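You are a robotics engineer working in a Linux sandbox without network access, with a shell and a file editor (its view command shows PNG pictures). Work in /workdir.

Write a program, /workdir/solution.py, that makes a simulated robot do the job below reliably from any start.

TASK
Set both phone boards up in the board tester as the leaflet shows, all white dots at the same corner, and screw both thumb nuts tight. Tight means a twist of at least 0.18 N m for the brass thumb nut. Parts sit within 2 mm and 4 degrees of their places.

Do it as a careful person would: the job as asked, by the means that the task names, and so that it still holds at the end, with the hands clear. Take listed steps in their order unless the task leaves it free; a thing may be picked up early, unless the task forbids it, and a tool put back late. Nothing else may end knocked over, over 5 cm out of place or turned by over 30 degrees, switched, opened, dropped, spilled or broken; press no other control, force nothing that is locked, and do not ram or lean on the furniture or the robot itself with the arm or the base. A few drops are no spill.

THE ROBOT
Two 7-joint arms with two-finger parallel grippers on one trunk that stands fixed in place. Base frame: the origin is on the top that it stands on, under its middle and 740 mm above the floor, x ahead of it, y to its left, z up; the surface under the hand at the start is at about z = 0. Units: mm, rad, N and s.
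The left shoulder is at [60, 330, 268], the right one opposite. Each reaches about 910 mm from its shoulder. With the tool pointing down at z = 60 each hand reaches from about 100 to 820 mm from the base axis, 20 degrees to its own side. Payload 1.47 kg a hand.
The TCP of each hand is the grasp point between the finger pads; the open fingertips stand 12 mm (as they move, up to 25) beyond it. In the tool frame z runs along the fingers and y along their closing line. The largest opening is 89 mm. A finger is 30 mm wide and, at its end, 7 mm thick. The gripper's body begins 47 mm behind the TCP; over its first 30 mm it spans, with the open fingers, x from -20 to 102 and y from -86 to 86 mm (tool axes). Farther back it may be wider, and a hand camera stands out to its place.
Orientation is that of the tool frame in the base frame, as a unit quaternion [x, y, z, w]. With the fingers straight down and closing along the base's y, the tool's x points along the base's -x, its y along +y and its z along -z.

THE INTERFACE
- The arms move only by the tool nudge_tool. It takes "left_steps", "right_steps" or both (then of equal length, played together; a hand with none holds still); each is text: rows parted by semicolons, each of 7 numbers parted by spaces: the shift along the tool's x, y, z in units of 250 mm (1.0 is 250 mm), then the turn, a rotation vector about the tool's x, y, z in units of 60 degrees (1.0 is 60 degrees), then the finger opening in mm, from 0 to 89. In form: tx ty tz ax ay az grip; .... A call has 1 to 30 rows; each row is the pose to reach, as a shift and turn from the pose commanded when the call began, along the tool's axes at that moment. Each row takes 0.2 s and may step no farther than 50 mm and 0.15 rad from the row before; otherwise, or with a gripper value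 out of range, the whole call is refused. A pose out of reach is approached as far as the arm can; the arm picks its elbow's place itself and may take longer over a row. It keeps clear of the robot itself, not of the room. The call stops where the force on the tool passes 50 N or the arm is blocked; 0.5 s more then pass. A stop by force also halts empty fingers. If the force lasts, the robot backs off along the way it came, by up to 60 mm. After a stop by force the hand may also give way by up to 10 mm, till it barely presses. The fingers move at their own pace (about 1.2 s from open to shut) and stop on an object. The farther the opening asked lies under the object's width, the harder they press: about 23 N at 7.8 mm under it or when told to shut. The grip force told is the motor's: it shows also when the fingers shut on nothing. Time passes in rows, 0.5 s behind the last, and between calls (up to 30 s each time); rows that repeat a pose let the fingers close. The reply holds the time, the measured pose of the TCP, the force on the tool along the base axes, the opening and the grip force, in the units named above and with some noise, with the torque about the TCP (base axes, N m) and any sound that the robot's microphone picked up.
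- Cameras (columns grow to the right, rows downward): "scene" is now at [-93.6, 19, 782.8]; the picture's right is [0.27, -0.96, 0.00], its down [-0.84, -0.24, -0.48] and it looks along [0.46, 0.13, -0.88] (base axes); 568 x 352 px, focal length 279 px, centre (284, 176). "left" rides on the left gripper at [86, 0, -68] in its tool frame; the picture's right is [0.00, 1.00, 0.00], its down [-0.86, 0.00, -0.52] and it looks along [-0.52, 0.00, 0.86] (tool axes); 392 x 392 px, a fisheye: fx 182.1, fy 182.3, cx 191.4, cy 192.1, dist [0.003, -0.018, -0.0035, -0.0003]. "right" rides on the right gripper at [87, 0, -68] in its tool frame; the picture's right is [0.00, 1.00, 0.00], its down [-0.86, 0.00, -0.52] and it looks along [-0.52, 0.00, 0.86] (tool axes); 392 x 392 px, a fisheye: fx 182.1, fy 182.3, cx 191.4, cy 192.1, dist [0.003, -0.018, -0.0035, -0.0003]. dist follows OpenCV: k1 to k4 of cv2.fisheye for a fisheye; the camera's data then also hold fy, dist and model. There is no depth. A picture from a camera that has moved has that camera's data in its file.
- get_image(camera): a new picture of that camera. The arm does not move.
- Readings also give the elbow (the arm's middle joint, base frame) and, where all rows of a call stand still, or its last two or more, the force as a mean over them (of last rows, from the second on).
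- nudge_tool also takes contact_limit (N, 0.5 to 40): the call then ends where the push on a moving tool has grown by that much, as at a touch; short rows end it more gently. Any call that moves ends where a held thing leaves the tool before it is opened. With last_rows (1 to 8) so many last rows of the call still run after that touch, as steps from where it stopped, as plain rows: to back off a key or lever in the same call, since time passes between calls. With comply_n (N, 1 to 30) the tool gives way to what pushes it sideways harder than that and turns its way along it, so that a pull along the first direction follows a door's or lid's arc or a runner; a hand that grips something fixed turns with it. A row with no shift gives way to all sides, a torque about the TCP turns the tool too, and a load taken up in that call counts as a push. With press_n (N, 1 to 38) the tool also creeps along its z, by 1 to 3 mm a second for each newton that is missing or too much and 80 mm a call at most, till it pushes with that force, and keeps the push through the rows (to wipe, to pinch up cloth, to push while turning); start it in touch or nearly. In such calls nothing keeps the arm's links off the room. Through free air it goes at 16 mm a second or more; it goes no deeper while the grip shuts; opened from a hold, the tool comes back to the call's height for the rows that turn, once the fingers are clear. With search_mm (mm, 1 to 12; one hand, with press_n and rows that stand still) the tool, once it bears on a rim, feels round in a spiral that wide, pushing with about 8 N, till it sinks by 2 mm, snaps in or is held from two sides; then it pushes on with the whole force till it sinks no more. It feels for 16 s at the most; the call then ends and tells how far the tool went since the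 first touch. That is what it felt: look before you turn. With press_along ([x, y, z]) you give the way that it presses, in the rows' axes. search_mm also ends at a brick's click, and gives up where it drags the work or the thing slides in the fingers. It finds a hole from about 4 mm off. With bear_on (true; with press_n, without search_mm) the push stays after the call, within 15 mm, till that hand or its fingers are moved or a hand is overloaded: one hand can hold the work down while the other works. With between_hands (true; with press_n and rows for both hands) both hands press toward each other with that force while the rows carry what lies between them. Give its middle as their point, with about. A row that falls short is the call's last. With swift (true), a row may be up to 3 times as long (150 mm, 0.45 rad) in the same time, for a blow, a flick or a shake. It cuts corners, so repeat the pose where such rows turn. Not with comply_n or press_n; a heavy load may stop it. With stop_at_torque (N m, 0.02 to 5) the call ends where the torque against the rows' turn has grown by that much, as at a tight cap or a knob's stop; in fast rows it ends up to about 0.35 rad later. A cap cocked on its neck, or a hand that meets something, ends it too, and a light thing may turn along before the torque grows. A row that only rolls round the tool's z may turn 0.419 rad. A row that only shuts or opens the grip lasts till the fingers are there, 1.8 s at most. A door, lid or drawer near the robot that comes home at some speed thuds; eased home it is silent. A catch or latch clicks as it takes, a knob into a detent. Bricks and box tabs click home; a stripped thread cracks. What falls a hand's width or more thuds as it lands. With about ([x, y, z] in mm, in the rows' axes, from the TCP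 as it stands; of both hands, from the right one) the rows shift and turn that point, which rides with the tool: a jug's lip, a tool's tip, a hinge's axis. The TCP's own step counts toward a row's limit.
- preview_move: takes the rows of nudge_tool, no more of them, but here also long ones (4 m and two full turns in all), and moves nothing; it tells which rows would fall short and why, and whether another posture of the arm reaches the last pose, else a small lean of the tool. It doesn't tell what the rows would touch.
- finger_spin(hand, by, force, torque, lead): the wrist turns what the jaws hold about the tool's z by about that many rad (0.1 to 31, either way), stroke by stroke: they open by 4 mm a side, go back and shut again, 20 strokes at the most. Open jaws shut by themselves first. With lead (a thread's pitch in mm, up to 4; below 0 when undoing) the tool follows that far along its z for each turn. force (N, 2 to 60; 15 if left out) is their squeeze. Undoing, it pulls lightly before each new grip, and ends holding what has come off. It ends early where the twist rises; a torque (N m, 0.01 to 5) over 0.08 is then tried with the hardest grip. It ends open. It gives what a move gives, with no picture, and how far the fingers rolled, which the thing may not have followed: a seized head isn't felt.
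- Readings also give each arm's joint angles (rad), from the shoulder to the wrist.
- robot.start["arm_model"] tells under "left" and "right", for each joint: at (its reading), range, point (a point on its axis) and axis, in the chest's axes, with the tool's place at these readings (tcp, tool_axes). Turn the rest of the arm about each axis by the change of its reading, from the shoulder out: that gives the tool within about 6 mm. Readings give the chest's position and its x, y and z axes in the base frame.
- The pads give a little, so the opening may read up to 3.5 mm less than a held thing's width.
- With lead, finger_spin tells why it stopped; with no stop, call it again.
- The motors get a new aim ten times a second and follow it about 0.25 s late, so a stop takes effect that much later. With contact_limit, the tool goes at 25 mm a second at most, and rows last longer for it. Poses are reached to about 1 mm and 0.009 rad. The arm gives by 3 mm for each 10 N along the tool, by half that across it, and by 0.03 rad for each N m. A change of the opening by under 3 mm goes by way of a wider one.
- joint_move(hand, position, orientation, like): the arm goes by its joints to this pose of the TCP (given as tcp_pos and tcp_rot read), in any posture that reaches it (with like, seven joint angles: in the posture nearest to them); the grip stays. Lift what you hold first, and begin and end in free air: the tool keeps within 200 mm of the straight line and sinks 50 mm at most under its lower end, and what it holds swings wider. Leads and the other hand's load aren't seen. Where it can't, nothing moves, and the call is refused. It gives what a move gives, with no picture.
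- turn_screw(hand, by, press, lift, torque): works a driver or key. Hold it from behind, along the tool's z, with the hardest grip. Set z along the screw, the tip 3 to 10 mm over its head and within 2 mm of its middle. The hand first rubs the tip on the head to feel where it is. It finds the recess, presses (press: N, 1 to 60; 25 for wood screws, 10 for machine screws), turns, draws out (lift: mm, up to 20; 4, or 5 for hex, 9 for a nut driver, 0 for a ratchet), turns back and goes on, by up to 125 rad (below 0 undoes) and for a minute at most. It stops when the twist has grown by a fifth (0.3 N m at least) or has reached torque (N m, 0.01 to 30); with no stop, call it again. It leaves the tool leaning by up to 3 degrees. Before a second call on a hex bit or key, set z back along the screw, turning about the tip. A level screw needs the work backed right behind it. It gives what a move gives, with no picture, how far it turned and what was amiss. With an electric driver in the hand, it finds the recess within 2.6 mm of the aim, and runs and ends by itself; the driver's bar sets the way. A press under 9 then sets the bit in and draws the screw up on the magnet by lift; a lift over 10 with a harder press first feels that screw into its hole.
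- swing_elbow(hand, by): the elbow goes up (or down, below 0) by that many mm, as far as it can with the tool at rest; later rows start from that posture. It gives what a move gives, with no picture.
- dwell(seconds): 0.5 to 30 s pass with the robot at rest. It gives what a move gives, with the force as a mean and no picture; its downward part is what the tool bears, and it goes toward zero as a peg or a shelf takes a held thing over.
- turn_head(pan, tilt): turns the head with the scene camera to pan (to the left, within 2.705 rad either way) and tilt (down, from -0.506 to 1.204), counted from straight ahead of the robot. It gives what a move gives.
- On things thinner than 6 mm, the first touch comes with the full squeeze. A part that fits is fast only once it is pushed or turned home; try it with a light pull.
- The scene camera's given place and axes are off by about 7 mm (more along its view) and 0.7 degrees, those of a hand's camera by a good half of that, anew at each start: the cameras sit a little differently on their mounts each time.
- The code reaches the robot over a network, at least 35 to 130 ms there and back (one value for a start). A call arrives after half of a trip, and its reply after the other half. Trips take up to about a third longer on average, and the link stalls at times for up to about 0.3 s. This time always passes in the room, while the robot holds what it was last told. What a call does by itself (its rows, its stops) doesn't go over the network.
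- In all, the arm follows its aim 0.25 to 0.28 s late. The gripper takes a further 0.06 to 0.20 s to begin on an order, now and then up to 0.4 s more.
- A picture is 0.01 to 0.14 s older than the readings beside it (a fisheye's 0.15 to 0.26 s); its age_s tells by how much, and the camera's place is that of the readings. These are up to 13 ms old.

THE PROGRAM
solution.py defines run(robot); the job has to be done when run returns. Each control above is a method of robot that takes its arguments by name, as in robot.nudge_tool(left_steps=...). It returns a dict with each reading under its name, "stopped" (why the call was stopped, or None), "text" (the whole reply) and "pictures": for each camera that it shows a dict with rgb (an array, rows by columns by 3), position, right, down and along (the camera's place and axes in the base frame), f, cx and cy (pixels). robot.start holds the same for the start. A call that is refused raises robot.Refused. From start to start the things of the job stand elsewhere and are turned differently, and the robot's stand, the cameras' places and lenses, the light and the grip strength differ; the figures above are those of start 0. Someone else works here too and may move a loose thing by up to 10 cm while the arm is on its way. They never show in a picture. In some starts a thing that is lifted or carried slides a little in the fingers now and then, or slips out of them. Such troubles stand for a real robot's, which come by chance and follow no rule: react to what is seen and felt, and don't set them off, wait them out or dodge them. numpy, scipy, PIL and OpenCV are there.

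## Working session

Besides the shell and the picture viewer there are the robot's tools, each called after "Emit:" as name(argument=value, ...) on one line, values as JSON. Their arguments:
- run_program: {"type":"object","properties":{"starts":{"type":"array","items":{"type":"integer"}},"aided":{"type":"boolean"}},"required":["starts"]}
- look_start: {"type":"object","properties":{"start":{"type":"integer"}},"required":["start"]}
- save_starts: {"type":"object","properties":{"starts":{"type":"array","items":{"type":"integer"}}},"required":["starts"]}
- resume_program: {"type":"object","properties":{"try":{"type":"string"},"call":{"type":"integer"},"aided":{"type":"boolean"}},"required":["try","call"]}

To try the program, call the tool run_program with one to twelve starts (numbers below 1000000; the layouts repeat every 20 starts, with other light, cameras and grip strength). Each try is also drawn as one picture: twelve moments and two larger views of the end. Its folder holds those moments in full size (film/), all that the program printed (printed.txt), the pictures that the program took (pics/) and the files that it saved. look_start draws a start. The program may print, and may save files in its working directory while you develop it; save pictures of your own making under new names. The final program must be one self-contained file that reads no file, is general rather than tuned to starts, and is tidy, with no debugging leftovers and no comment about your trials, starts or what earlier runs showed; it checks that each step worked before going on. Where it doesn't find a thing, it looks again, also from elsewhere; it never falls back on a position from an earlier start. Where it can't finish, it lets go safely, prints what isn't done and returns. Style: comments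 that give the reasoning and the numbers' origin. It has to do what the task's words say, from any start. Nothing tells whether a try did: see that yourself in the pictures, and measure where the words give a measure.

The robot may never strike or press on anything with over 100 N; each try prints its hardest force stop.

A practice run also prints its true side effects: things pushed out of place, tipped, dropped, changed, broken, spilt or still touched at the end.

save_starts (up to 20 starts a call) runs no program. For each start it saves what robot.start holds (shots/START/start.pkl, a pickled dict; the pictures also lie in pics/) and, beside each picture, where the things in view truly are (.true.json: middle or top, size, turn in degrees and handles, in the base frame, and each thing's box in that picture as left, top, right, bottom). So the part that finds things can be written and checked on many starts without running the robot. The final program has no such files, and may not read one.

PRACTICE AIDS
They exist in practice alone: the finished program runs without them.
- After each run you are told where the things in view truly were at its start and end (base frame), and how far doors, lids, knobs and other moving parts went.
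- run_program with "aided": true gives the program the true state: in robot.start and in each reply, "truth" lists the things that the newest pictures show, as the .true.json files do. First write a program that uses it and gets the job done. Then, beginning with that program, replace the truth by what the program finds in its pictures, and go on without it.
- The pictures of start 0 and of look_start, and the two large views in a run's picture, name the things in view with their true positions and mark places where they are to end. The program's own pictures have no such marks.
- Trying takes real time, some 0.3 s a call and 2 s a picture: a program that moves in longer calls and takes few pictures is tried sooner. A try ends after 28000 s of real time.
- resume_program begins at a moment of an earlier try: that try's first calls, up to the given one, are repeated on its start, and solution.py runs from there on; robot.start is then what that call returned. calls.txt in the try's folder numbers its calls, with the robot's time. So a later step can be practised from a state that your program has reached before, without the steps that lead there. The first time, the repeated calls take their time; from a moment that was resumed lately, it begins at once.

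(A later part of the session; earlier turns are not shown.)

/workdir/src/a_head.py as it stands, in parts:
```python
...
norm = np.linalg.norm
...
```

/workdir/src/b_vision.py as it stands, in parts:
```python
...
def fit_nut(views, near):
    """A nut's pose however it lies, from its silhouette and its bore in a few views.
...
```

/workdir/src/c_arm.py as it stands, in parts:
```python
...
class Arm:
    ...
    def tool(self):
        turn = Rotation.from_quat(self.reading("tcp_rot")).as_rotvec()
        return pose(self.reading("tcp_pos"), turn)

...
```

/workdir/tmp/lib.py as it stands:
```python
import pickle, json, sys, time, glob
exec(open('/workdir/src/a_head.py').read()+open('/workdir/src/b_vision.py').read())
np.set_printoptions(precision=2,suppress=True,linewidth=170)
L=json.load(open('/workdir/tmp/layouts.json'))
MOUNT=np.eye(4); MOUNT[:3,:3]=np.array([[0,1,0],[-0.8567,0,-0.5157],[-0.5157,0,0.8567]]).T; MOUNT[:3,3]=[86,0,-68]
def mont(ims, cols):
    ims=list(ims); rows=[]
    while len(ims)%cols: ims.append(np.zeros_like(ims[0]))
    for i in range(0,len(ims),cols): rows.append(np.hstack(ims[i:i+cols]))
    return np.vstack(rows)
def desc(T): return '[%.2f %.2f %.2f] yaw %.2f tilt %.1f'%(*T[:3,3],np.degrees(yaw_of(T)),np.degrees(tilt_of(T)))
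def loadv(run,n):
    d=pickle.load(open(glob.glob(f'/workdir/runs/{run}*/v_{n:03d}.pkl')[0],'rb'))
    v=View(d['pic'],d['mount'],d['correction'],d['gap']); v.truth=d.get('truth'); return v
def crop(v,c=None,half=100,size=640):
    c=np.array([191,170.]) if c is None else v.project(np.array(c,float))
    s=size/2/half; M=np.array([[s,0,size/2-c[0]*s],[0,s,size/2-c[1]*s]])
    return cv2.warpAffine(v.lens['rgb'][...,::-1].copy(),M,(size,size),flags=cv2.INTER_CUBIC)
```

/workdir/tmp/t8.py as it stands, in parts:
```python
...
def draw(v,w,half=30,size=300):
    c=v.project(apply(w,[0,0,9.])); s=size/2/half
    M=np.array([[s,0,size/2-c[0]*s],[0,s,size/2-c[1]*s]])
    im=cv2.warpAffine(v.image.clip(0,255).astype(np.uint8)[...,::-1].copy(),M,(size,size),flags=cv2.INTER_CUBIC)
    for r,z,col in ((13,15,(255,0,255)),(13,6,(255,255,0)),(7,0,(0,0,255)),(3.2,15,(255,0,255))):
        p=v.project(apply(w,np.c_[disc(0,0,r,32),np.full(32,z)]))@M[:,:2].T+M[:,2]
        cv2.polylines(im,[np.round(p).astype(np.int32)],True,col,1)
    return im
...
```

Emit:
run_program(starts=[5,17], aided=true)

```text
start 5: the program ran to its end; ended at 336 s after 300 calls; force stops 0; side effects: none; picture: runs/014_start5/film.png
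truly, at the start (base frame, mm): tester base middle [398.0, 79.0, 29.0], turned 173.0 degrees; locating plate middle [409.0, 235.0, 22.0], turned -95.0 degrees; signal board middle [464.0, -45.0, 19.0], turned -65.0 degrees; pin plate middle [494.0, 228.0, 22.0], turned -95.0 degrees; logic board middle [398.0, -76.0, 19.0], turned -65.0 degrees; pressure plate middle [325.0, 243.0, 21.0], turned -95.0 degrees; brass thumb nut middle [205.0, -55.0, 8.0], turned -102.0 degrees; brass thumb nut middle [533.0, -56.0, 13.0], turned 108.0 degrees; board rest middle [443.0, -86.0, 9.0], turned -65.0 degrees; plate rest middle [409.0, 235.0, 9.0], turned -95.0 degrees; board tester leaflet middle [658.0, 35.0, 133.0], turned -89.0 degrees; insulating tape middle [660.0, -400.0, 10.0], turned -90.0 degrees
truly, at the end (base frame, mm): tester base middle [398.0, 79.0, 29.0], turned 173.0 degrees; locating plate middle [409.0, 235.0, 22.0], turned -95.0 degrees; signal board middle [464.0, -48.0, 19.0], turned -63.0 degrees; pin plate middle [494.0, 228.0, 22.0], turned -95.0 degrees; logic board middle [400.0, -81.0, 19.0], turned -63.0 degrees; pressure plate middle [325.0, 243.0, 21.0], turned -95.0 degrees; brass thumb nut middle [257.0, -145.0, 8.0], turned 44.0 degrees; brass thumb nut middle [371.0, 140.0, 13.0], turned 173.0 degrees; board rest middle [445.0, -90.0, 9.0], turned -63.0 degrees; plate rest middle [409.0, 235.0, 9.0], turned -95.0 degrees; board tester leaflet middle [658.0, 35.0, 133.0], turned -89.0 degrees
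 -0.2] j7 16 elbow z 526
 273.1    fit_nut [290.55 -108.56 8.69] yaw 59.45 tilt 95.0 axis [ 0.77 -0.63 -0.09] misfit 0.0086 TRUE [299.0, -116.0] yaw -129.0 tilt 90 z [-5.0, 31.0]
 273.1 >> free_spot 
 273.1 << free_spot [ 268.55 -166.56    0.  ]
 275.8 >> take thumb nut  
 277.4   grip 40.0 gap 39.7 force 0.0 F [0.9, 0.4, 0.3] z 86.7
 282.7 #257   approach in 4 calls miss [-0.2   0.18  0.48] rot [-0.26 -0.22 -0.16]
 285.2 #258   feel from [-0.2   0.18 12.48] free miss [ 0.5   1.88 -0.82] rot [ 0.24 -0.06  0.26] z 28.1 F [1.0, 0.1, 0.0] gap 39.7
 288.4   settle in 4 calls miss [-0.3  -0.52  0.18]
 290.4   grip 18.0 gap 25.1 force 27.2 F [0.2, -0.4, 0.4] z 29.1
 292.0 >> right_nut 
 292.0 >> set_down 
 299.7 #269   approach in 2 calls miss [-0.01 -0.42  0.27] rot [-0.1   0.28 -0.11]
 302.6 #270   feel from [-0.01 -0.42 16.27] TOUCH miss [0.49 0.28 3.97] rot [-0.08 -0.11 -0.12] z 25.1 F [0.1, -0.1, 0.1] gap 25.1
 304.1   grip 36.0 gap 36.0 force 0.1 F [0.0, -0.4, -0.5] z 25.0
 307.6   grip 89.0 gap 88.8 force 0.1 F [-0.7, 0.4, 0.0] z 99.3
 307.6 << fetch_nut False
 307.6 >> fetch_nut
 311.6 #278 look 23 left [217.9 -144.4 101.1] yaw -32.8 lean [0.  0.1] j7 37 elbow z 536
 311.6    spot thumb nut ['0.76 [ 267.19 -164.82]', '0.14 [395.19 -54.82]', '0.13 [ 393.19 -146.82]', '0.11 [361.19 -72.82]']
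 314.2 #283 look 24 left [268.5 -163.1 88.6] yaw -32.8 lean [0.  0.1] j7 30 elbow z 517
 314.2    fit_nut [268.83 -166.58 -2.56] yaw 4.44 tilt 17.5 axis [-0.2   0.22  0.95] misfit 0.0165 TRUE [268.0, -166.0] yaw -84.0 tilt 0 z [0.0, 15.0]
 314.2    fit_edges thumb nut [267.52 -165.07 -0.15] yaw -0.45 tilt 0.0 q 1.00 n 75 TRUE [268.0, -166.0] yaw -84.0 tilt 0 z [0.0, 15.0] 
 314.2    fit_edges thumb nut [267.55 -165.09 -0.00] yaw 0.12 tilt 0.0 q 1.00 n 74 TRUE [268.0, -166.0] yaw -84.0 tilt 0 z [0.0, 15.0] 
 316.8 >> take thumb nut  
 318.4   grip 40.0 gap 40.5 force 0.1 F [-0.2, 0.9, -0.6] z 90.9
 323.7 #291   approach in 4 calls miss [ 0.25 -0.01 -0.62] rot [ 0.07 -0.15  0.12]
 325.9 #292   feel from [ 0.25 -0.01 11.38] free miss [ 0.55 -1.41  0.08] rot [ 0.07 -0.15  0.12] z 31.9 F [-0.1, -0.3, 0.0] gap 40.5
 326.8   settle in 1 calls miss [ 0.05  0.59 -0.42]
 328.7   grip 18.0 gap 25.3 force 27.4 F [0.4, -0.3, 0.8] z 31.7
 330.3 << fetch_nut True
 333.9 SETBACK dropped on purpose
 333.9 >> recover
 334.9   grip 51.6 gap 51.5 force 0.0 F [-0.3, -0.2, 0.6] z 98.7
 336.3   grip 89.0 gap 88.9 force 0.1 F [0.3, 0.3, -1.0] z 98.6
 336.3 END real 450 s, calls 300, looks 24

start 17: the program ran to its end; ended at 374 s after 312 calls; force stops 0; side effects: none; picture: runs/014_start17/film.png
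truly, at the start (base frame, mm): tester base middle [336.0, 132.0, 29.0], turned -118.0 degrees; locating plate middle [287.0, 378.0, 22.0], turned -97.0 degrees; signal board middle [362.0, -43.0, 19.0], turned -95.0 degrees; pin plate middle [372.0, 368.0, 22.0], turned -97.0 degrees; logic board middle [290.0, -36.0, 19.0], turned -95.0 degrees; pressure plate middle [203.0, 388.0, 21.0], turned -97.0 degrees; brass thumb nut middle [388.0, -151.0, 12.0], turned 118.0 degrees; brass thumb nut middle [405.0, -82.0, 12.0], turned -87.0 degrees; board tester leaflet middle [559.0, 51.0, 133.0], turned -95.0 degrees; board rest middle [324.0, -68.0, 9.0], turned -95.0 degrees; insulating tape middle [610.0, -350.0, 10.0], turned -90.0 degrees; plate rest middle [287.0, 378.0, 9.0], turned -97.0 degrees
truly, at the end (base frame, mm): tester base middle [336.0, 132.0, 29.0], turned -118.0 degrees; locating plate middle [287.0, 378.0, 22.0], turned -97.0 degrees; signal board middle [360.0, -43.0, 19.0], turned -95.0 degrees; pin plate middle [372.0, 368.0, 22.0], turned -97.0 degrees; logic board middle [287.0, -38.0, 19.0], turned -104.0 degrees; pressure plate middle [203.0, 388.0, 21.0], turned -97.0 degrees; brass thumb nut middle [303.0, -235.0, 13.0], turned 172.0 degrees; brass thumb nut middle [313.0, 90.0, 60.0], turned -55.0 degrees; board rest middle [321.0, -68.0, 9.0], turned -95.0 degrees; insulating tape middle [610.0, -350.0, 10.0], turned -90.0 degrees; board tester leaflet middle [559.0, 51.0, 133.0], turned -95.0 degrees
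e from here)
 311.5    preview: left hand would fall short: row 3, 4, 5 (row 3: the arm would meet the other arm; short by 5.0 mm and 0.122 rad; no clear posture reaches the last pose from here; it does with the tool turned by [-0.244, 0.0, -0.471] rad about the
 311.5    preview: left hand would fall short: row 3, 4, 5 (row 3: the arm would meet the other arm; short by 4.0 mm and 0.07 rad; no clear posture reaches the last pose from here)
 311.5    preview: left hand would fall short: row 4, 5, 6 (row 4: the arm would meet the other arm; short by 8.0 mm and 0.209 rad; no clear posture reaches the last pose from here; it does with the tool turned by [-0.14, -0.14, -0.157] rad about th
 311.5 >> set_down 
 321.5 #275   approach in 2 calls miss [-0.01 -0.75 -0.33] rot [-0.1   0.34  0.16]
 324.2 #276   feel from [-0.01 -0.75 15.67] TOUCH miss [ 0.19 -0.15  3.87] rot [-0.04 -0.12  0.03] z 25.0 F [0.6, -0.1, 0.5] gap 25.0
 325.4   grip 36.0 gap 35.3 force 0.1 F [0.0, -0.5, 0.4] z 24.9
 328.8   grip 89.0 gap 88.2 force 0.0 F [-0.8, -0.5, 0.3] z 100.3
 328.8 << fetch_nut False
 328.8 >> fetch_nut
 332.7 #284 look 22 left [211.7 -239.0 100.2] yaw -37.1 lean [-0.  0.] j7 41 elbow z 492
 332.7    spot thumb nut ['0.75 [ 258.13 -266.74]', '0.17 [ 368.13 -142.74]', '0.11 [ 348.13 -140.74]', '0.11 [ 218.13 -144.74]']
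 335.1 #289 look 23 left [258.2 -266.7 89.1] yaw -37.1 lean [-0.  0.] j7 37 elbow z 464
 335.1    fit_nut [259.01 -267.24 18.25] yaw 0.97 tilt 165.0 axis [-0.2   0.16 -0.97] misfit 0.0286 TRUE [257.0, -266.0] yaw 35.0 tilt 0 z [0.0, 15.0]
 335.1 >> free_spot 
 335.1 << free_spot [ 309.01 -237.24    0.  ]
 342.9 >> take thumb nut  
 344.5   grip 40.0 gap 39.8 force 0.1 F [0.0, 0.2, 0.5] z 89.7
 349.6 #298   approach in 4 calls miss [0.17 0.17 0.08] rot [0.11 0.1  0.02]
 352.0 #299   feel from [ 0.17  0.17 12.08] free miss [-0.73 -1.43 -0.52] rot [-0.12 -0.56  0.02] z 28.4 F [-0.1, -0.2, 0.3] gap 39.8
 352.8   settle in 1 calls miss [0.07 0.07 0.78]
 354.7   grip 18.0 gap 25.2 force 19.2 F [-0.4, -0.5, 1.1] z 29.8
 356.3 >> right_nut 
 356.3 >> set_down 
 366.3 #308   approach in 2 calls miss [-0.24 -0.18  0.97] rot [-0.12  0.06 -0.15]
 369.4 #309   feel from [-0.24 -0.18 16.97] TOUCH miss [0.86 0.12 3.87] rot [ 0.09 -0.15  0.15] z 25.0 F [0.9, -0.4, 0.2] gap 25.2
 370.6   grip 36.0 gap 35.8 force 0.0 F [0.5, 0.2, 0.1] z 25.1
 373.9   grip 89.0 gap 88.9 force 0.1 F [0.1, 0.5, -0.2] z 101.4
 373.9 << fetch_nut False
 373.9 END real 521 s, calls 312, looks 23
```

```bash
cd /workdir && for s in 5 17; do echo == $s; grep -vE " grip |approach in|settle in|spot |>> (free|set_down|fetch)" runs/014_start$s/printed.txt | awk '/preview/{n++; if(n>2) next} !/preview/{if(n>2)print "   (" n " previews)"; n=0} {print}' | cut -c1-190; done
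```

```text
== 5
   0.0 >> calibrate
   0.0 >> park <<run_path>.Arm object at 0x7f213e226fd0>
  16.6 #8 look 1 left [386.4 26.5 199.0] yaw 66.3 lean [-0. 10.] j7 119 elbow z 561
  16.6    measure tester base [398.76 80.93 -0.58] yaw 173.46 tilt 0.0 q 1.00 n 124 TRUE [398.0, 79.0] yaw 173.0 tilt 0 z [0.0, 58.0] 
  16.6    fit_edges tester base [398.79 80.95 -0.00] yaw 173.46 tilt 0.0 q 1.00 n 124 TRUE [398.0, 79.0] yaw 173.0 tilt 0 z [0.0, 58.0] 
  19.9 #13 look 2 left [390.3 26.0 101.1] yaw 67.0 lean [-0.2 10.1] j7 125 elbow z 547
  25.3 #18 look 3 left [387.3 105.9 98.7] yaw -36.2 lean [0.  9.9] j7 -4 elbow z 566
  30.7 #23 look 4 left [405.7 119.3 101.0] yaw -139.5 lean [ 0.3 10.1] j7 -122 elbow z 561
  30.7    fit_edges tester base [397.61 79.62 0.00] yaw 173.70 tilt 0.0 q 0.99 n 490 TRUE [398.0, 79.0] yaw 173.0 tilt 0 z [0.0, 58.0] corr [0.74 0.03 0.39] [-0.3  -0.17 -0.36]
  30.7 leaflet [560.00 32.00 0.00] yaw 1.50 tilt 0.0
  35.7 #28 look 5 left [496.5 -3.6 97.5] yaw -57.6 lean [-0.2 -0. ] j7 -23 elbow z 513
  41.3 #33 look 6 left [536.5 -53.9 92.0] yaw -171.9 lean [-0.4 -0.1] j7 -128 elbow z 473
  41.3    fit_nut [525.68 -56.81 10.38] yaw 6.75 tilt 85.7 axis [0.97 0.23 0.08] misfit 0.0227 TRUE [533.0, -56.0] yaw 108.0 tilt 90 z [-3.0, 29.0]
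  50.2 >> take thumb nut  
  59.5 #43   feel from [-0.8  -0.65 11.57] free miss [0.6  0.55 1.27] rot [-0.05  0.13 -0.09] z 30.9 F [-0.4, 0.0, -0.6] gap 40.4
  64.7 >> right_nut 
  75.0 #53   feel from [ 1.47 -0.58 15.73] TOUCH miss [0.57 0.42 2.13] rot [-0.06 -0.42  0.1 ] z 25.0 F [-0.8, -0.4, 0.7] gap 25.6
  80.2 << fetch_nut False
  84.3 #61 look 7 left [307.2 -130.0 100.2] yaw 7.0 lean [ 0.1 -0.1] j7 63 elbow z 524
  86.7 #66 look 8 left [314.2 -125.1 90.1] yaw 7.0 lean [ 0.1 -0.1] j7 61 elbow z 523
  86.7    fit_nut [297.95 -127.45 -12.10] yaw 1.41 tilt 5.4 axis [-0.09 -0.01  1.  ] misfit 0.0158 TRUE [304.0, -128.0] yaw 71.0 tilt 0 z [0.0, 15.0]
  86.7    fit_edges thumb nut [302.23 -127.31 -3.28] yaw 12.11 tilt 0.0 q 1.00 n 73 TRUE [304.0, -128.0] yaw 71.0 tilt 0 z [0.0, 15.0] 
  89.0 >> take thumb nut  
  98.3 #75   feel from [ 0.07  0.11 11.16] free miss [0.47 0.11 1.56] rot [ 0.34  0.23 -0.11] z 30.1 F [-0.8, 0.0, -1.4] gap 39.4
 102.7 << fetch_nut True
 106.3 #84 look 9 left [344.3 49.8 102.1] yaw 28.4 lean [0.1 0. ] j7 74 elbow z 560
 106.3    measure_held thumb nut [343.36 48.42 70.65] yaw 28.54 tilt 0.4 q 1.00 n 35 TRUE [347.0, 50.0] yaw 100.0 tilt 0 z [74.0, 89.0] 
 106.3 SLIDE thumb nut [-1.27 -0.79 -0.01] yaw -0.00 tilt 0.0 q 1.00
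 106.3    fit_edges tester base [397.68 79.77 0.07] yaw 173.65 tilt 0.0 q 0.97 n 120 TRUE [398.0, 79.0] yaw 173.0 tilt 0 z [0.0, 58.0] 
 113.0 #92   feel from [-0.35  0.1  15.21] TOUCH miss [-1.55 -0.3   6.31] rot [-0.18 -0.12  0.26] z 85.8 F [0.7, 1.6, 0.8] gap 25.6
 121.2 #100 look 10 left [128.5 -48.2 98.2] yaw -0.4 lean [-0.  -0.5] j7 79 elbow z 564
 124.1 #105 look 11 left [204.4 -52.6 91.1] yaw -0.5 lean [0. 0.] j7 69 elbow z 559
 124.1    fit_nut [207.20 -55.30 -0.51] yaw -0.26 tilt 18.4 axis [-0.31  0.04  0.95] misfit 0.0235 TRUE [205.0, -55.0] yaw -102.0 tilt 0 z [0.0, 15.0]
 124.1    fit_edges thumb nut [204.15 -54.85 0.25] yaw 0.02 tilt 0.0 q 1.00 n 87 TRUE [205.0, -55.0] yaw -102.0 tilt 0 z [0.0, 15.0] 
 124.1    fit_edges thumb nut [204.10 -54.86 0.00] yaw 0.11 tilt 0.0 q 1.00 n 87 TRUE [205.0, -55.0] yaw -102.0 tilt 0 z [0.0, 15.0] 
 126.4 >> take thumb nut  
 135.9 #114   feel from [ 1.9   0.26 12.38] free miss [-1.2   0.06 -1.72] rot [-0.11 -0.11  0.  ] z 30.1 F [0.5, 0.4, -0.1] gap 40.4
 142.8 << fetch_nut True
 146.1 SETBACK dropped on purpose
 146.1 >> recover
 151.4 #130 look 12 left [255.7 -42.4 99.5] yaw -2.3 lean [-0.1  0. ] j7 59 elbow z 558
 154.2 #135 look 13 left [230.0 26.9 101.2] yaw 0.2 lean [ 0.1 -0. ] j7 65 elbow z 566
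 157.0 #140 look 14 left [302.8 30.4 90.5] yaw 0.1 lean [0.1 0. ] j7 52 elbow z 563
 157.0    fit_nut [307.34 28.16 -0.53] yaw 0.29 tilt 19.7 axis [-0.33 -0.05  0.94] misfit 0.0205 TRUE [304.0, 27.0] yaw -111.0 tilt 0 z [0.0, 15.0]
 157.0    fit_edges thumb nut [304.17 27.38 0.29] yaw 0.20 tilt 0.0 q 0.95 n 83 TRUE [304.0, 27.0] yaw -111.0 tilt 0 z [0.0, 15.0] 
 157.0    fit_edges thumb nut [304.10 27.38 0.00] yaw 0.04 tilt 0.0 q 0.97 n 84 TRUE [304.0, 27.0] yaw -111.0 tilt 0 z [0.0, 15.0] 
 159.3 >> take thumb nut  
 167.6 #149   feel from [-0.4  -0.08 11.88] TOUCH miss [-0.   -0.18 10.98] rot [0.34 0.11 0.11] z 42.8 F [-1.2, 0.4, 1.5] gap 40.1
 167.6 SETBACK the fingers met something on the way to the thumb nut
 167.6 >> recover
 174.4 #157 look 15 left [230.1 28.1 98.5] yaw 0.7 lean [-0.3  0. ] j7 64 elbow z 566
 177.1 #162 look 16 left [304.0 27.4 89.9] yaw 0.7 lean [0.  0.2] j7 53 elbow z 563
 177.1    fit_nut [307.46 28.03 -0.13] yaw 0.34 tilt 20.2 axis [-0.34 -0.06  0.94] misfit 0.0196 TRUE [304.0, 27.0] yaw -111.0 tilt 0 z [0.0, 15.0]
 177.1    fit_edges thumb nut [304.14 27.20 0.46] yaw 0.69 tilt 0.0 q 0.98 n 85 TRUE [304.0, 27.0] yaw -111.0 tilt 0 z [0.0, 15.0] 
 177.1    fit_edges thumb nut [304.06 27.17 0.00] yaw 1.07 tilt 0.0 q 0.99 n 86 TRUE [304.0, 27.0] yaw -111.0 tilt 0 z [0.0, 15.0] 
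 180.0 >> take thumb nut  
 189.2 #171   feel from [ 0.44  0.23 11.68] free miss [-0.86  0.03 -0.12] rot [-0.    0.   -0.08] z 31.7 F [0.0, -0.2, -0.3] gap 40.3
 196.0 << fetch_nut True
 199.2 SETBACK dropped on purpose
 199.2 >> recover
 204.5 #187 look 17 left [258.2 -65.7 101.9] yaw 14.7 lean [-0.1 -0.1] j7 76 elbow z 554
 207.1 #192 look 18 left [298.3 -35.5 88.9] yaw 14.7 lean [-0.1 -0.1] j7 69 elbow z 556
 207.1    fit_nut [301.09 -36.71 -2.24] yaw -1.62 tilt 18.2 axis [-0.28 -0.13  0.95] misfit 0.0167 TRUE [300.0, -38.0] yaw -121.0 tilt 0 z [0.0, 15.0]
 207.1    fit_edges thumb nut [299.65 -38.02 0.61] yaw 0.10 tilt 0.0 q 0.99 n 72 TRUE [300.0, -38.0] yaw -121.0 tilt 0 z [0.0, 15.0] 
 207.1    fit_edges thumb nut [299.40 -38.05 0.00] yaw 0.91 tilt 0.0 q 1.00 n 72 TRUE [300.0, -38.0] yaw -121.0 tilt 0 z [0.0, 15.0] 
 209.4 >> take thumb nut  
 218.6 #201   feel from [-0.3   0.25 12.48] free miss [ 1.3   0.15 -0.52] rot [ 0.17 -0.32  0.04] z 31.3 F [-0.1, -0.1, 0.0] gap 40.4
 223.1 << fetch_nut True
 225.9 SETBACK dropped on purpose
 225.9 >> recover
 231.2 #214 look 19 left [258.2 -65.4 101.7] yaw 14.7 lean [-0.2  0.4] j7 77 elbow z 556
 234.0 #219 look 20 left [332.2 -57.4 90.0] yaw 14.8 lean [ 0.1 -0.2] j7 65 elbow z 541
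 234.0    fit_nut [330.31 -60.86 14.28] yaw 0.03 tilt 176.9 axis [ 0.05 -0.02 -1.  ] misfit 0.0396 TRUE [331.0, -62.0] yaw -158.0 tilt 180 z [0.0, 15.0]
 237.3 >> take thumb nut  
 247.2 #228   feel from [-0.15 -1.14 12.48] TOUCH miss [ 0.65 -1.44 -0.92] rot [ 0.04  0.11 -0.07] z 28.0 F [0.0, 0.7, 0.3] gap 39.9
 251.0 >> right_nut 
 261.9 #236   feel from [ 0.78 -0.43 16.42] TOUCH miss [-0.32  0.57  3.62] rot [-0.13  0.02 -0.19] z 25.0 F [-1.1, 0.3, 1.2] gap 25.5
 266.6 << fetch_nut False
 270.7 #244 look 21 left [293.3 -105.6 100.4] yaw -44.6 lean [0.1 0.2] j7 17 elbow z 539
 273.1 #249 look 22 left [307.2 -124.9 90.8] yaw -44.6 lean [ 0.3 -0.2] j7 16 elbow z 526
 273.1    fit_nut [290.55 -108.56 8.69] yaw 59.45 tilt 95.0 axis [ 0.77 -0.63 -0.09] misfit 0.0086 TRUE [299.0, -116.0] yaw -129.0 tilt 90 z [-5.0, 31.0]
 275.8 >> take thumb nut  
 285.2 #258   feel from [-0.2   0.18 12.48] free miss [ 0.5   1.88 -0.82] rot [ 0.24 -0.06  0.26] z 28.1 F [1.0, 0.1, 0.0] gap 39.7
 292.0 >> right_nut 
 302.6 #270   feel from [-0.01 -0.42 16.27] TOUCH miss [0.49 0.28 3.97] rot [-0.08 -0.11 -0.12] z 25.1 F [0.1, -0.1, 0.1] gap 25.1
 307.6 << fetch_nut False
 311.6 #278 look 23 left [217.9 -144.4 101.1] yaw -32.8 lean [0.  0.1] j7 37 elbow z 536
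 314.2 #283 look 24 left [268.5 -163.1 88.6] yaw -32.8 lean [0.  0.1] j7 30 elbow z 517
 314.2    fit_nut [268.83 -166.58 -2.56] yaw 4.44 tilt 17.5 axis [-0.2   0.22  0.95] misfit 0.0165 TRUE [268.0, -166.0] yaw -84.0 tilt 0 z [0.0, 15.0]
 314.2    fit_edges thumb nut [267.52 -165.07 -0.15] yaw -0.45 tilt 0.0 q 1.00 n 75 TRUE [268.0, -166.0] yaw -84.0 tilt 0 z [0.0, 15.0] 
 314.2    fit_edges thumb nut [267.55 -165.09 -0.00] yaw 0.12 tilt 0.0 q 1.00 n 74 TRUE [268.0, -166.0] yaw -84.0 tilt 0 z [0.0, 15.0] 
 316.8 >> take thumb nut  
 325.9 #292   feel from [ 0.25 -0.01 11.38] free miss [ 0.55 -1.41  0.08] rot [ 0.07 -0.15  0.12] z 31.9 F [-0.1, -0.3, 0.0] gap 40.5
 330.3 << fetch_nut True
 333.9 SETBACK dropped on purpose
 333.9 >> recover
 336.3 END real 450 s, calls 300, looks 24
== 17
   0.0 >> calibrate
   0.0 >> park <<run_path>.Arm object at 0x7f01effe1e50>
  16.4 #8 look 1 left [320.8 109.2 199.7] yaw 66.6 lean [0.3 9.8] j7 101 elbow z 548
  16.4    measure tester base [336.88 136.17 -1.62] yaw -117.90 tilt 0.0 q 1.00 n 124 TRUE [336.0, 132.0] yaw -118.0 tilt 0 z [0.0, 58.0] 
  16.4    fit_edges tester base [336.94 136.26 -0.00] yaw -117.85 tilt 0.0 q 0.98 n 121 TRUE [336.0, 132.0] yaw -118.0 tilt 0 z [0.0, 58.0] 
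  19.6 #13 look 2 left [328.3 117.3 102.4] yaw 68.2 lean [-0.   9.8] j7 109 elbow z 560
  24.6 #18 look 3 left [286.2 162.0 97.7] yaw -34.8 lean [ 0.1 10. ] j7 -3 elbow z 542
  29.9 #23 look 4 left [355.0 148.5 100.0] yaw -138.0 lean [-0.   9.9] j7 -116 elbow z 566
  29.9    fit_edges tester base [336.52 132.20 0.00] yaw -117.40 tilt 0.0 q 0.98 n 484 TRUE [336.0, 132.0] yaw -118.0 tilt 0 z [0.0, 58.0] corr [-1.37  3.46  1.27] [-0.03  0.63 -0.33]
  29.9 leaflet [464.00 56.00 0.00] yaw -4.50 tilt 0.0
  33.4 #28 look 5 left [401.3 -9.7 96.9] yaw -102.3 lean [-0.2  0. ] j7 -63 elbow z 542
  36.6 #33 look 6 left [407.1 -79.6 91.1] yaw -130.9 lean [-0.1  0.1] j7 -86 elbow z 519
  36.6    fit_nut [398.96 -82.03 5.30] yaw 25.08 tilt 57.4 axis [ 0.84 -0.    0.54] misfit 0.0367 TRUE [405.0, -82.0] yaw -87.0 tilt 55 z [-6.0, 29.0]
  43.2 >> take thumb nut  
  51.6 #43   feel from [-0.45 -0.58 11.78] TOUCH miss [-0.65 -0.88  7.88] rot [-0.02 -0.13 -0.22] z 37.3 F [0.4, 0.3, 0.6] gap 39.9
  51.6 SETBACK the fingers met something on the way to the thumb nut
  51.6 >> recover
  57.9 #51 look 7 left [417.7 -72.5 99.4] yaw 1.1 lean [ 0.  19.9] j7 48 elbow z 511
  61.7 #56 look 8 left [407.6 -82.0 89.6] yaw -56.5 lean [-0.2  0.1] j7 -19 elbow z 512
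  61.7    fit_nut [398.29 -81.29 9.12] yaw 32.02 tilt 64.5 axis [ 0.9  -0.1   0.43] misfit 0.0381 TRUE [405.0, -82.0] yaw -86.0 tilt 55 z [-6.0, 29.0]
  65.3 >> take thumb nut  
  74.4 #65   feel from [-0.73  0.45 11.47] free miss [-0.03 -0.65  1.97] rot [-0.03  0.15 -0.13] z 36.2 F [-1.0, 0.2, 2.9] gap 39.4
  84.0 >> right_nut 
  94.5 #80   feel from [ 0.38  0.66 16.53] TOUCH miss [ 0.28 -0.14  1.83] rot [ 0.24 -0.19 -0.14] z 25.2 F [0.1, 0.7, 1.3] gap 25.1
  99.1 << fetch_nut False
 103.0 #88 look 9 left [262.7 -195.3 99.3] yaw -13.0 lean [-0.2 -0.2] j7 53 elbow z 508
 105.4 #93 look 10 left [313.6 -194.0 90.3] yaw -13.1 lean [0.1 0.2] j7 48 elbow z 497
 105.4    fit_nut [313.70 -193.47 -1.90] yaw -0.48 tilt 14.8 axis [-0.25  0.06  0.97] misfit 0.0235 TRUE [311.0, -194.0] yaw -96.0 tilt 0 z [0.0, 15.0]
 105.4    fit_edges thumb nut [312.44 -193.44 1.15] yaw 1.10 tilt 0.0 q 0.97 n 72 TRUE [311.0, -194.0] yaw -96.0 tilt 0 z [0.0, 15.0] 
 105.4    fit_edges thumb nut [312.03 -193.33 0.00] yaw 2.40 tilt 0.0 q 0.99 n 73 TRUE [311.0, -194.0] yaw -96.0 tilt 0 z [0.0, 15.0] 
 107.8 >> take thumb nut  
 116.3 #102   feel from [-0.43  0.03 11.48] free miss [ 0.27 -0.77  0.28] rot [-0.13 -0.09 -0.04] z 32.1 F [0.8, 0.0, 0.0] gap 39.7
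 120.4 << fetch_nut True
 124.8 #111 look 11 left [283.5 108.8 102.7] yaw 25.3 lean [-0.   0.1] j7 78 elbow z 560
 124.8    measure_held thumb nut [281.59 108.07 70.00] yaw 25.37 tilt 2.8 q 1.00 n 34 TRUE [282.0, 108.0] yaw -51.0 tilt 0 z [71.0, 86.0] 
 124.8 SLIDE thumb nut [-2.07 0.08 -0.40] yaw -0.01 tilt 2.8 q 1.00
 124.8    fit_edges tester base [336.45 132.92 0.35] yaw -117.41 tilt 0.0 q 0.97 n 119 TRUE [336.0, 132.0] yaw -118.0 tilt 0 z [0.0, 58.0] 
 131.4 #119   feel from [-0.86 -1.25 15.54] TOUCH miss [-1.16 -1.05  8.64] rot [ 0.19 -0.1  -0.12] z 89.2 F [-1.7, 0.0, -0.3] gap 25.3
 139.0 #127 look 12 left [317.3 -159.7 100.6] yaw 13.0 lean [-0.4  0.1] j7 71 elbow z 514
 142.0 #132 look 13 left [388.1 -154.3 89.9] yaw 41.4 lean [ 0.1 -0.2] j7 90 elbow z 490
 142.0    fit_nut [390.24 -147.12 6.32] yaw -5.51 tilt 50.7 axis [-0.15 -0.76  0.63] misfit 0.0218 TRUE [388.0, -154.0] yaw 109.0 tilt 44 z [-6.0, 28.0]
 148.9 >> take thumb nut  
 157.8 #142   feel from [-0.31  1.04 12.54] free miss [-0.11 -0.46 -0.16] rot [-0.04  0.16 -0.2 ] z 33.8 F [-0.7, -0.2, 0.6] gap 39.7
 161.3 >> right_nut 
 170.9 #150   feel from [-1.2   0.22 16.75] TOUCH miss [0.4  0.52 3.95] rot [-0.14 -0.27 -0.03] z 28.9 F [0.6, 0.6, 0.2] gap 25.1
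 175.3 << fetch_nut False
 178.4 #158 look 14 left [316.6 -120.2 99.5] yaw -98.4 lean [-0.1 -0.2] j7 -34 elbow z 528
 181.0 #163 look 15 left [315.4 -196.8 90.3] yaw -98.4 lean [-0.   0.2] j7 -29 elbow z 493
 181.0    fit_nut [313.68 -194.36 -0.41] yaw 0.08 tilt 5.0 axis [ 0.03 -0.08  1.  ] misfit 0.0217 TRUE [313.0, -195.0] yaw 95.0 tilt 0 z [0.0, 15.0]
 181.0    fit_edges thumb nut [314.26 -195.81 1.61] yaw -0.09 tilt 0.0 q 0.95 n 83 TRUE [313.0, -195.0] yaw 95.0 tilt 0 z [0.0, 15.0] 
 181.0    fit_edges thumb nut [314.42 -195.63 0.00] yaw -0.03 tilt 0.0 q 0.83 n 72 TRUE [313.0, -195.0] yaw 95.0 tilt 0 z [0.0, 15.0] 
 183.3 >> take thumb nut  
 192.0 #172   feel from [ 0.28 -0.07 11.48] free miss [ 0.28  0.73 -0.72] rot [-0.25 -0.06 -0.23] z 31.1 F [0.1, -1.3, 0.5] gap 40.0
 196.5 << fetch_nut True
 200.1 SETBACK dropped on purpose
 200.1 >> recover
 205.6 #185 look 16 left [341.7 31.9 100.5] yaw -105.4 lean [-0.2 -0.2] j7 -58 elbow z 561
 208.2 #190 look 17 left [313.3 -41.3 89.4] yaw -105.4 lean [0.  0.3] j7 -48 elbow z 549
 208.2    fit_nut [302.89 -38.96 21.46] yaw -3.83 tilt 86.0 axis [ 0.99 -0.13  0.07] misfit 0.0327 TRUE [310.0, -39.0] yaw 82.0 tilt 90 z [6.0, 38.0]
 213.2 >> take thumb nut  
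 221.9 #199   feel from [-0.19 -0.57 12.37] free miss [0.31 0.43 0.27] rot [ 0.03  0.21 -0.13] z 42.5 F [0.2, 0.5, -0.2] gap 39.7
 225.3 >> right_nut 
 236.1 #207   feel from [-0.02  0.67 16.67] TOUCH miss [ 0.58 -0.13  3.87] rot [-0.    0.01  0.1 ] z 25.0 F [-0.5, 0.3, 1.2] gap 25.1
 240.5 << fetch_nut False
 244.4 #215 look 18 left [253.9 -155.1 101.2] yaw -11.4 lean [-0.2  0.3] j7 61 elbow z 529
 247.1 #220 look 19 left [316.1 -174.8 90.6] yaw -11.4 lean [-0.1  0.1] j7 56 elbow z 504
 247.1    fit_nut [316.72 -174.69 18.05] yaw -0.00 tilt 168.3 axis [-0.2  -0.   -0.98] misfit 0.0287 TRUE [315.0, -175.0] yaw 85.0 tilt 0 z [0.0, 15.0]
 254.6 >> take thumb nut  
 263.7 #230   feel from [ 0.09  0.3  11.68] free miss [-0.71 -0.3   0.18] rot [ 0.04  0.55 -0.28] z 29.1 F [0.7, -0.6, 0.4] gap 40.3
 267.2 >> right_nut 
 278.4 #238   feel from [-0.23 -0.77 16.87] TOUCH miss [-0.03  0.83  3.77] rot [ 0.17  0.05 -0.07] z 24.9 F [-0.6, -0.6, 1.3] gap 25.8
 283.1 << fetch_nut False
 287.0 #246 look 20 left [290.8 -220.0 99.0] yaw -118.8 lean [0.1 0.3] j7 -44 elbow z 488
 289.2 #251 look 21 left [284.3 -233.6 90.1] yaw -118.7 lean [-0.2  0.1] j7 -42 elbow z 475
 289.2    fit_nut [284.82 -229.42 5.57] yaw -29.75 tilt 89.2 axis [0.5  0.86 0.01] misfit 0.0516 TRUE [286.0, -226.0] yaw 151.0 tilt 90 z [-3.0, 29.0]
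 297.1 >> take thumb nut  
 306.4 #261   feel from [ 0.33 -0.05 11.38] free miss [-1.17 -0.35 -0.42] rot [0.1  0.26 0.24] z 28.5 F [0.1, -0.3, -0.2] gap 40.1
 311.5 >> right_nut 
 311.5    preview: left hand would fall short: row 3, 4, 5 (row 3: the arm would meet the other arm; short by 5.0 mm and 0.087 rad; no clear posture reaches the last pose from here)
 311.5    preview: left hand would fall short: row 3, 4, 5 (row 3: the arm would meet the other arm; short by 5.0 mm and 0.122 rad; no clear posture reaches the last pose from here; it does 
   (4 previews)
 324.2 #276   feel from [-0.01 -0.75 15.67] TOUCH miss [ 0.19 -0.15  3.87] rot [-0.04 -0.12  0.03] z 25.0 F [0.6, -0.1, 0.5] gap 25.0
 328.8 << fetch_nut False
 332.7 #284 look 22 left [211.7 -239.0 100.2] yaw -37.1 lean [-0.  0.] j7 41 elbow z 492
 335.1 #289 look 23 left [258.2 -266.7 89.1] yaw -37.1 lean [-0.  0.] j7 37 elbow z 464
 335.1    fit_nut [259.01 -267.24 18.25] yaw 0.97 tilt 165.0 axis [-0.2   0.16 -0.97] misfit 0.0286 TRUE [257.0, -266.0] yaw 35.0 tilt 0 z [0.0, 15.0]
 342.9 >> take thumb nut  
 352.0 #299   feel from [ 0.17  0.17 12.08] free miss [-0.73 -1.43 -0.52] rot [-0.12 -0.56  0.02] z 28.4 F [-0.1, -0.2, 0.3] gap 39.8
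 356.3 >> right_nut 
 369.4 #309   feel from [-0.24 -0.18 16.97] TOUCH miss [0.86 0.12 3.87] rot [ 0.09 -0.15  0.15] z 25.0 F [0.9, -0.4, 0.2] gap 25.2
 373.9 << fetch_nut False
 373.9 END real 521 s, calls 312, looks 23
```

View /workdir/runs/014_start5/film.png

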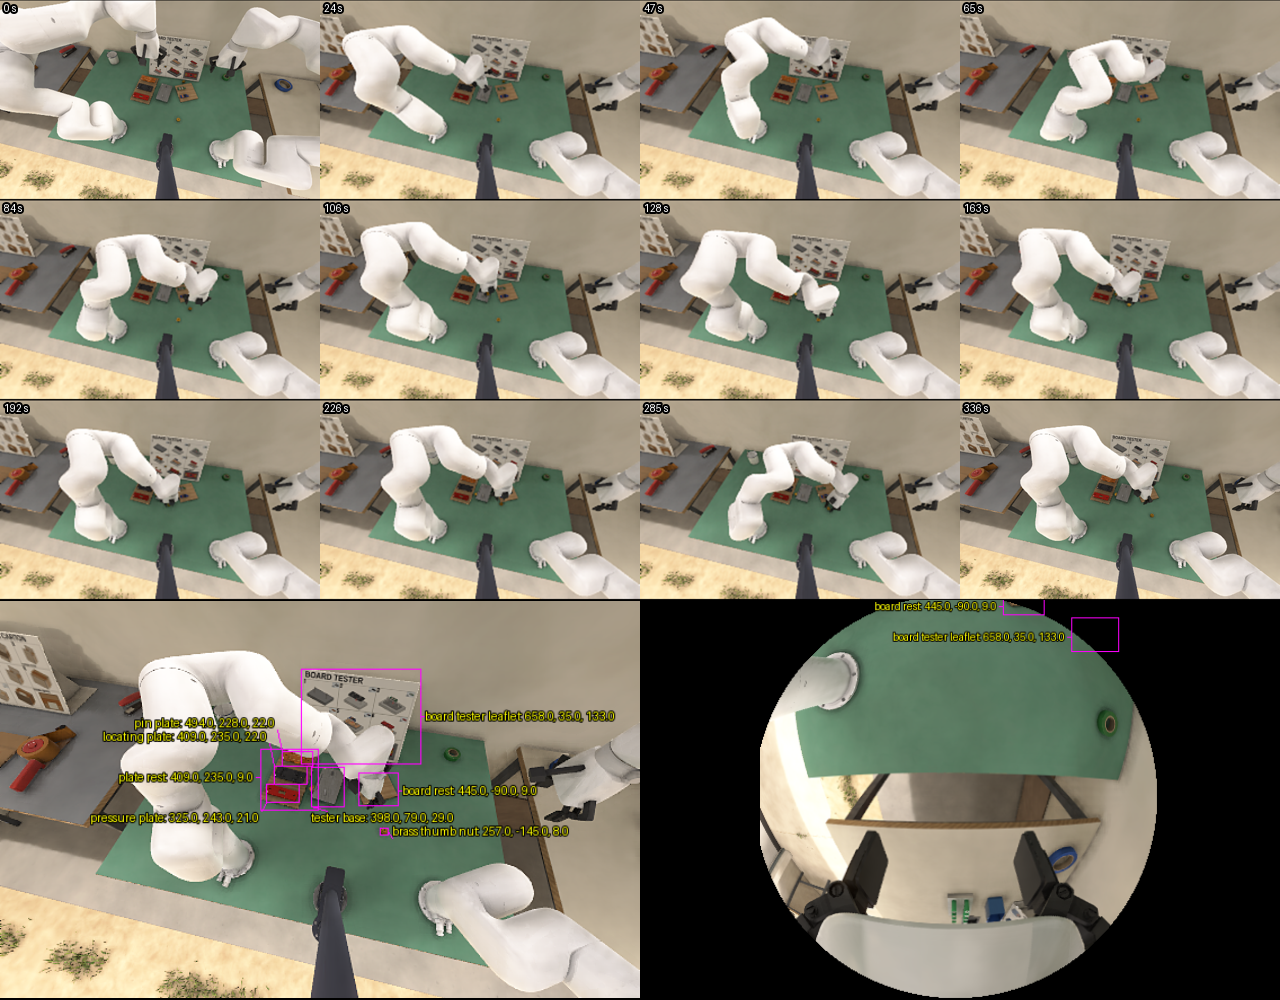

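```bash
cd /workdir && cat > tmp/t11.py <<'EOF'
from lib import *
from t8 import draw
PAIRS=[('014_start5',n) for n in (5,10,13,17,19,21,23)]+[('014_start17',n) for n in (5,7,9,12,14,16,18,20,22)]+[('013_start0',28),('013_start1',27)]
def pair(run,n):
    vs=[loadv(run,n),loadv(run,n+1)]
    t=min([t for t in vs[1].truth if 'nut' in t['name']],key=lambda t:norm(np.array(t['centre'][:2])-vs[1].tool[:2,3]))
    return vs,t
if __name__=='__main__':
    ims=[]
    for run,n in [PAIRS[i] for i in (1,4,13,15,7,14)]:
        vs,t=pair(run,n); w,m=fit_nut(vs,np.array(t['centre']))
        print(run,n,desc(w),'%.4f'%m,t['centre'],t['tilt'])
        for v in vs:
            ims.append(draw(v,w,24,310))
            share=v.image/(v.image.sum(-1,keepdims=True)+1e-3)
            brass=np.clip((0.23-share[...,2])/0.07,0,1)*(share[...,1]>0.34)
            v.image=np.dstack([brass*255]*3); ims.append(draw(v,w,24,310))
    cv2.imwrite('tmp/a.png',mont(ims,4))
EOF
python3 tmp/t11.py
```

```text
014_start5 10 [207.20 -55.30 -0.51] yaw -0.26 tilt 18.4 0.0241 [205.0, -55.0, 8.0] 0
014_start5 19 [330.31 -60.86 14.28] yaw 0.03 tilt 176.9 0.0406 [331.0, -62.0, 8.0] 180
014_start17 18 [316.72 -174.69 18.05] yaw -0.00 tilt 168.3 0.0295 [315.0, -175.0, 8.0] 0
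014_start17 22 [259.01 -267.24 18.25] yaw 0.97 tilt 165.0 0.0295 [257.0, -266.0, 8.0] 0
014_start17 5 [398.96 -82.03 5.30] yaw 25.08 tilt 57.4 0.0360 [405.0, -82.0, 12.0] 55
014_start17 20 [284.83 -229.40 5.53] yaw -29.74 tilt 89.1 0.0531 [286.0, -226.0, 13.0] 90
```

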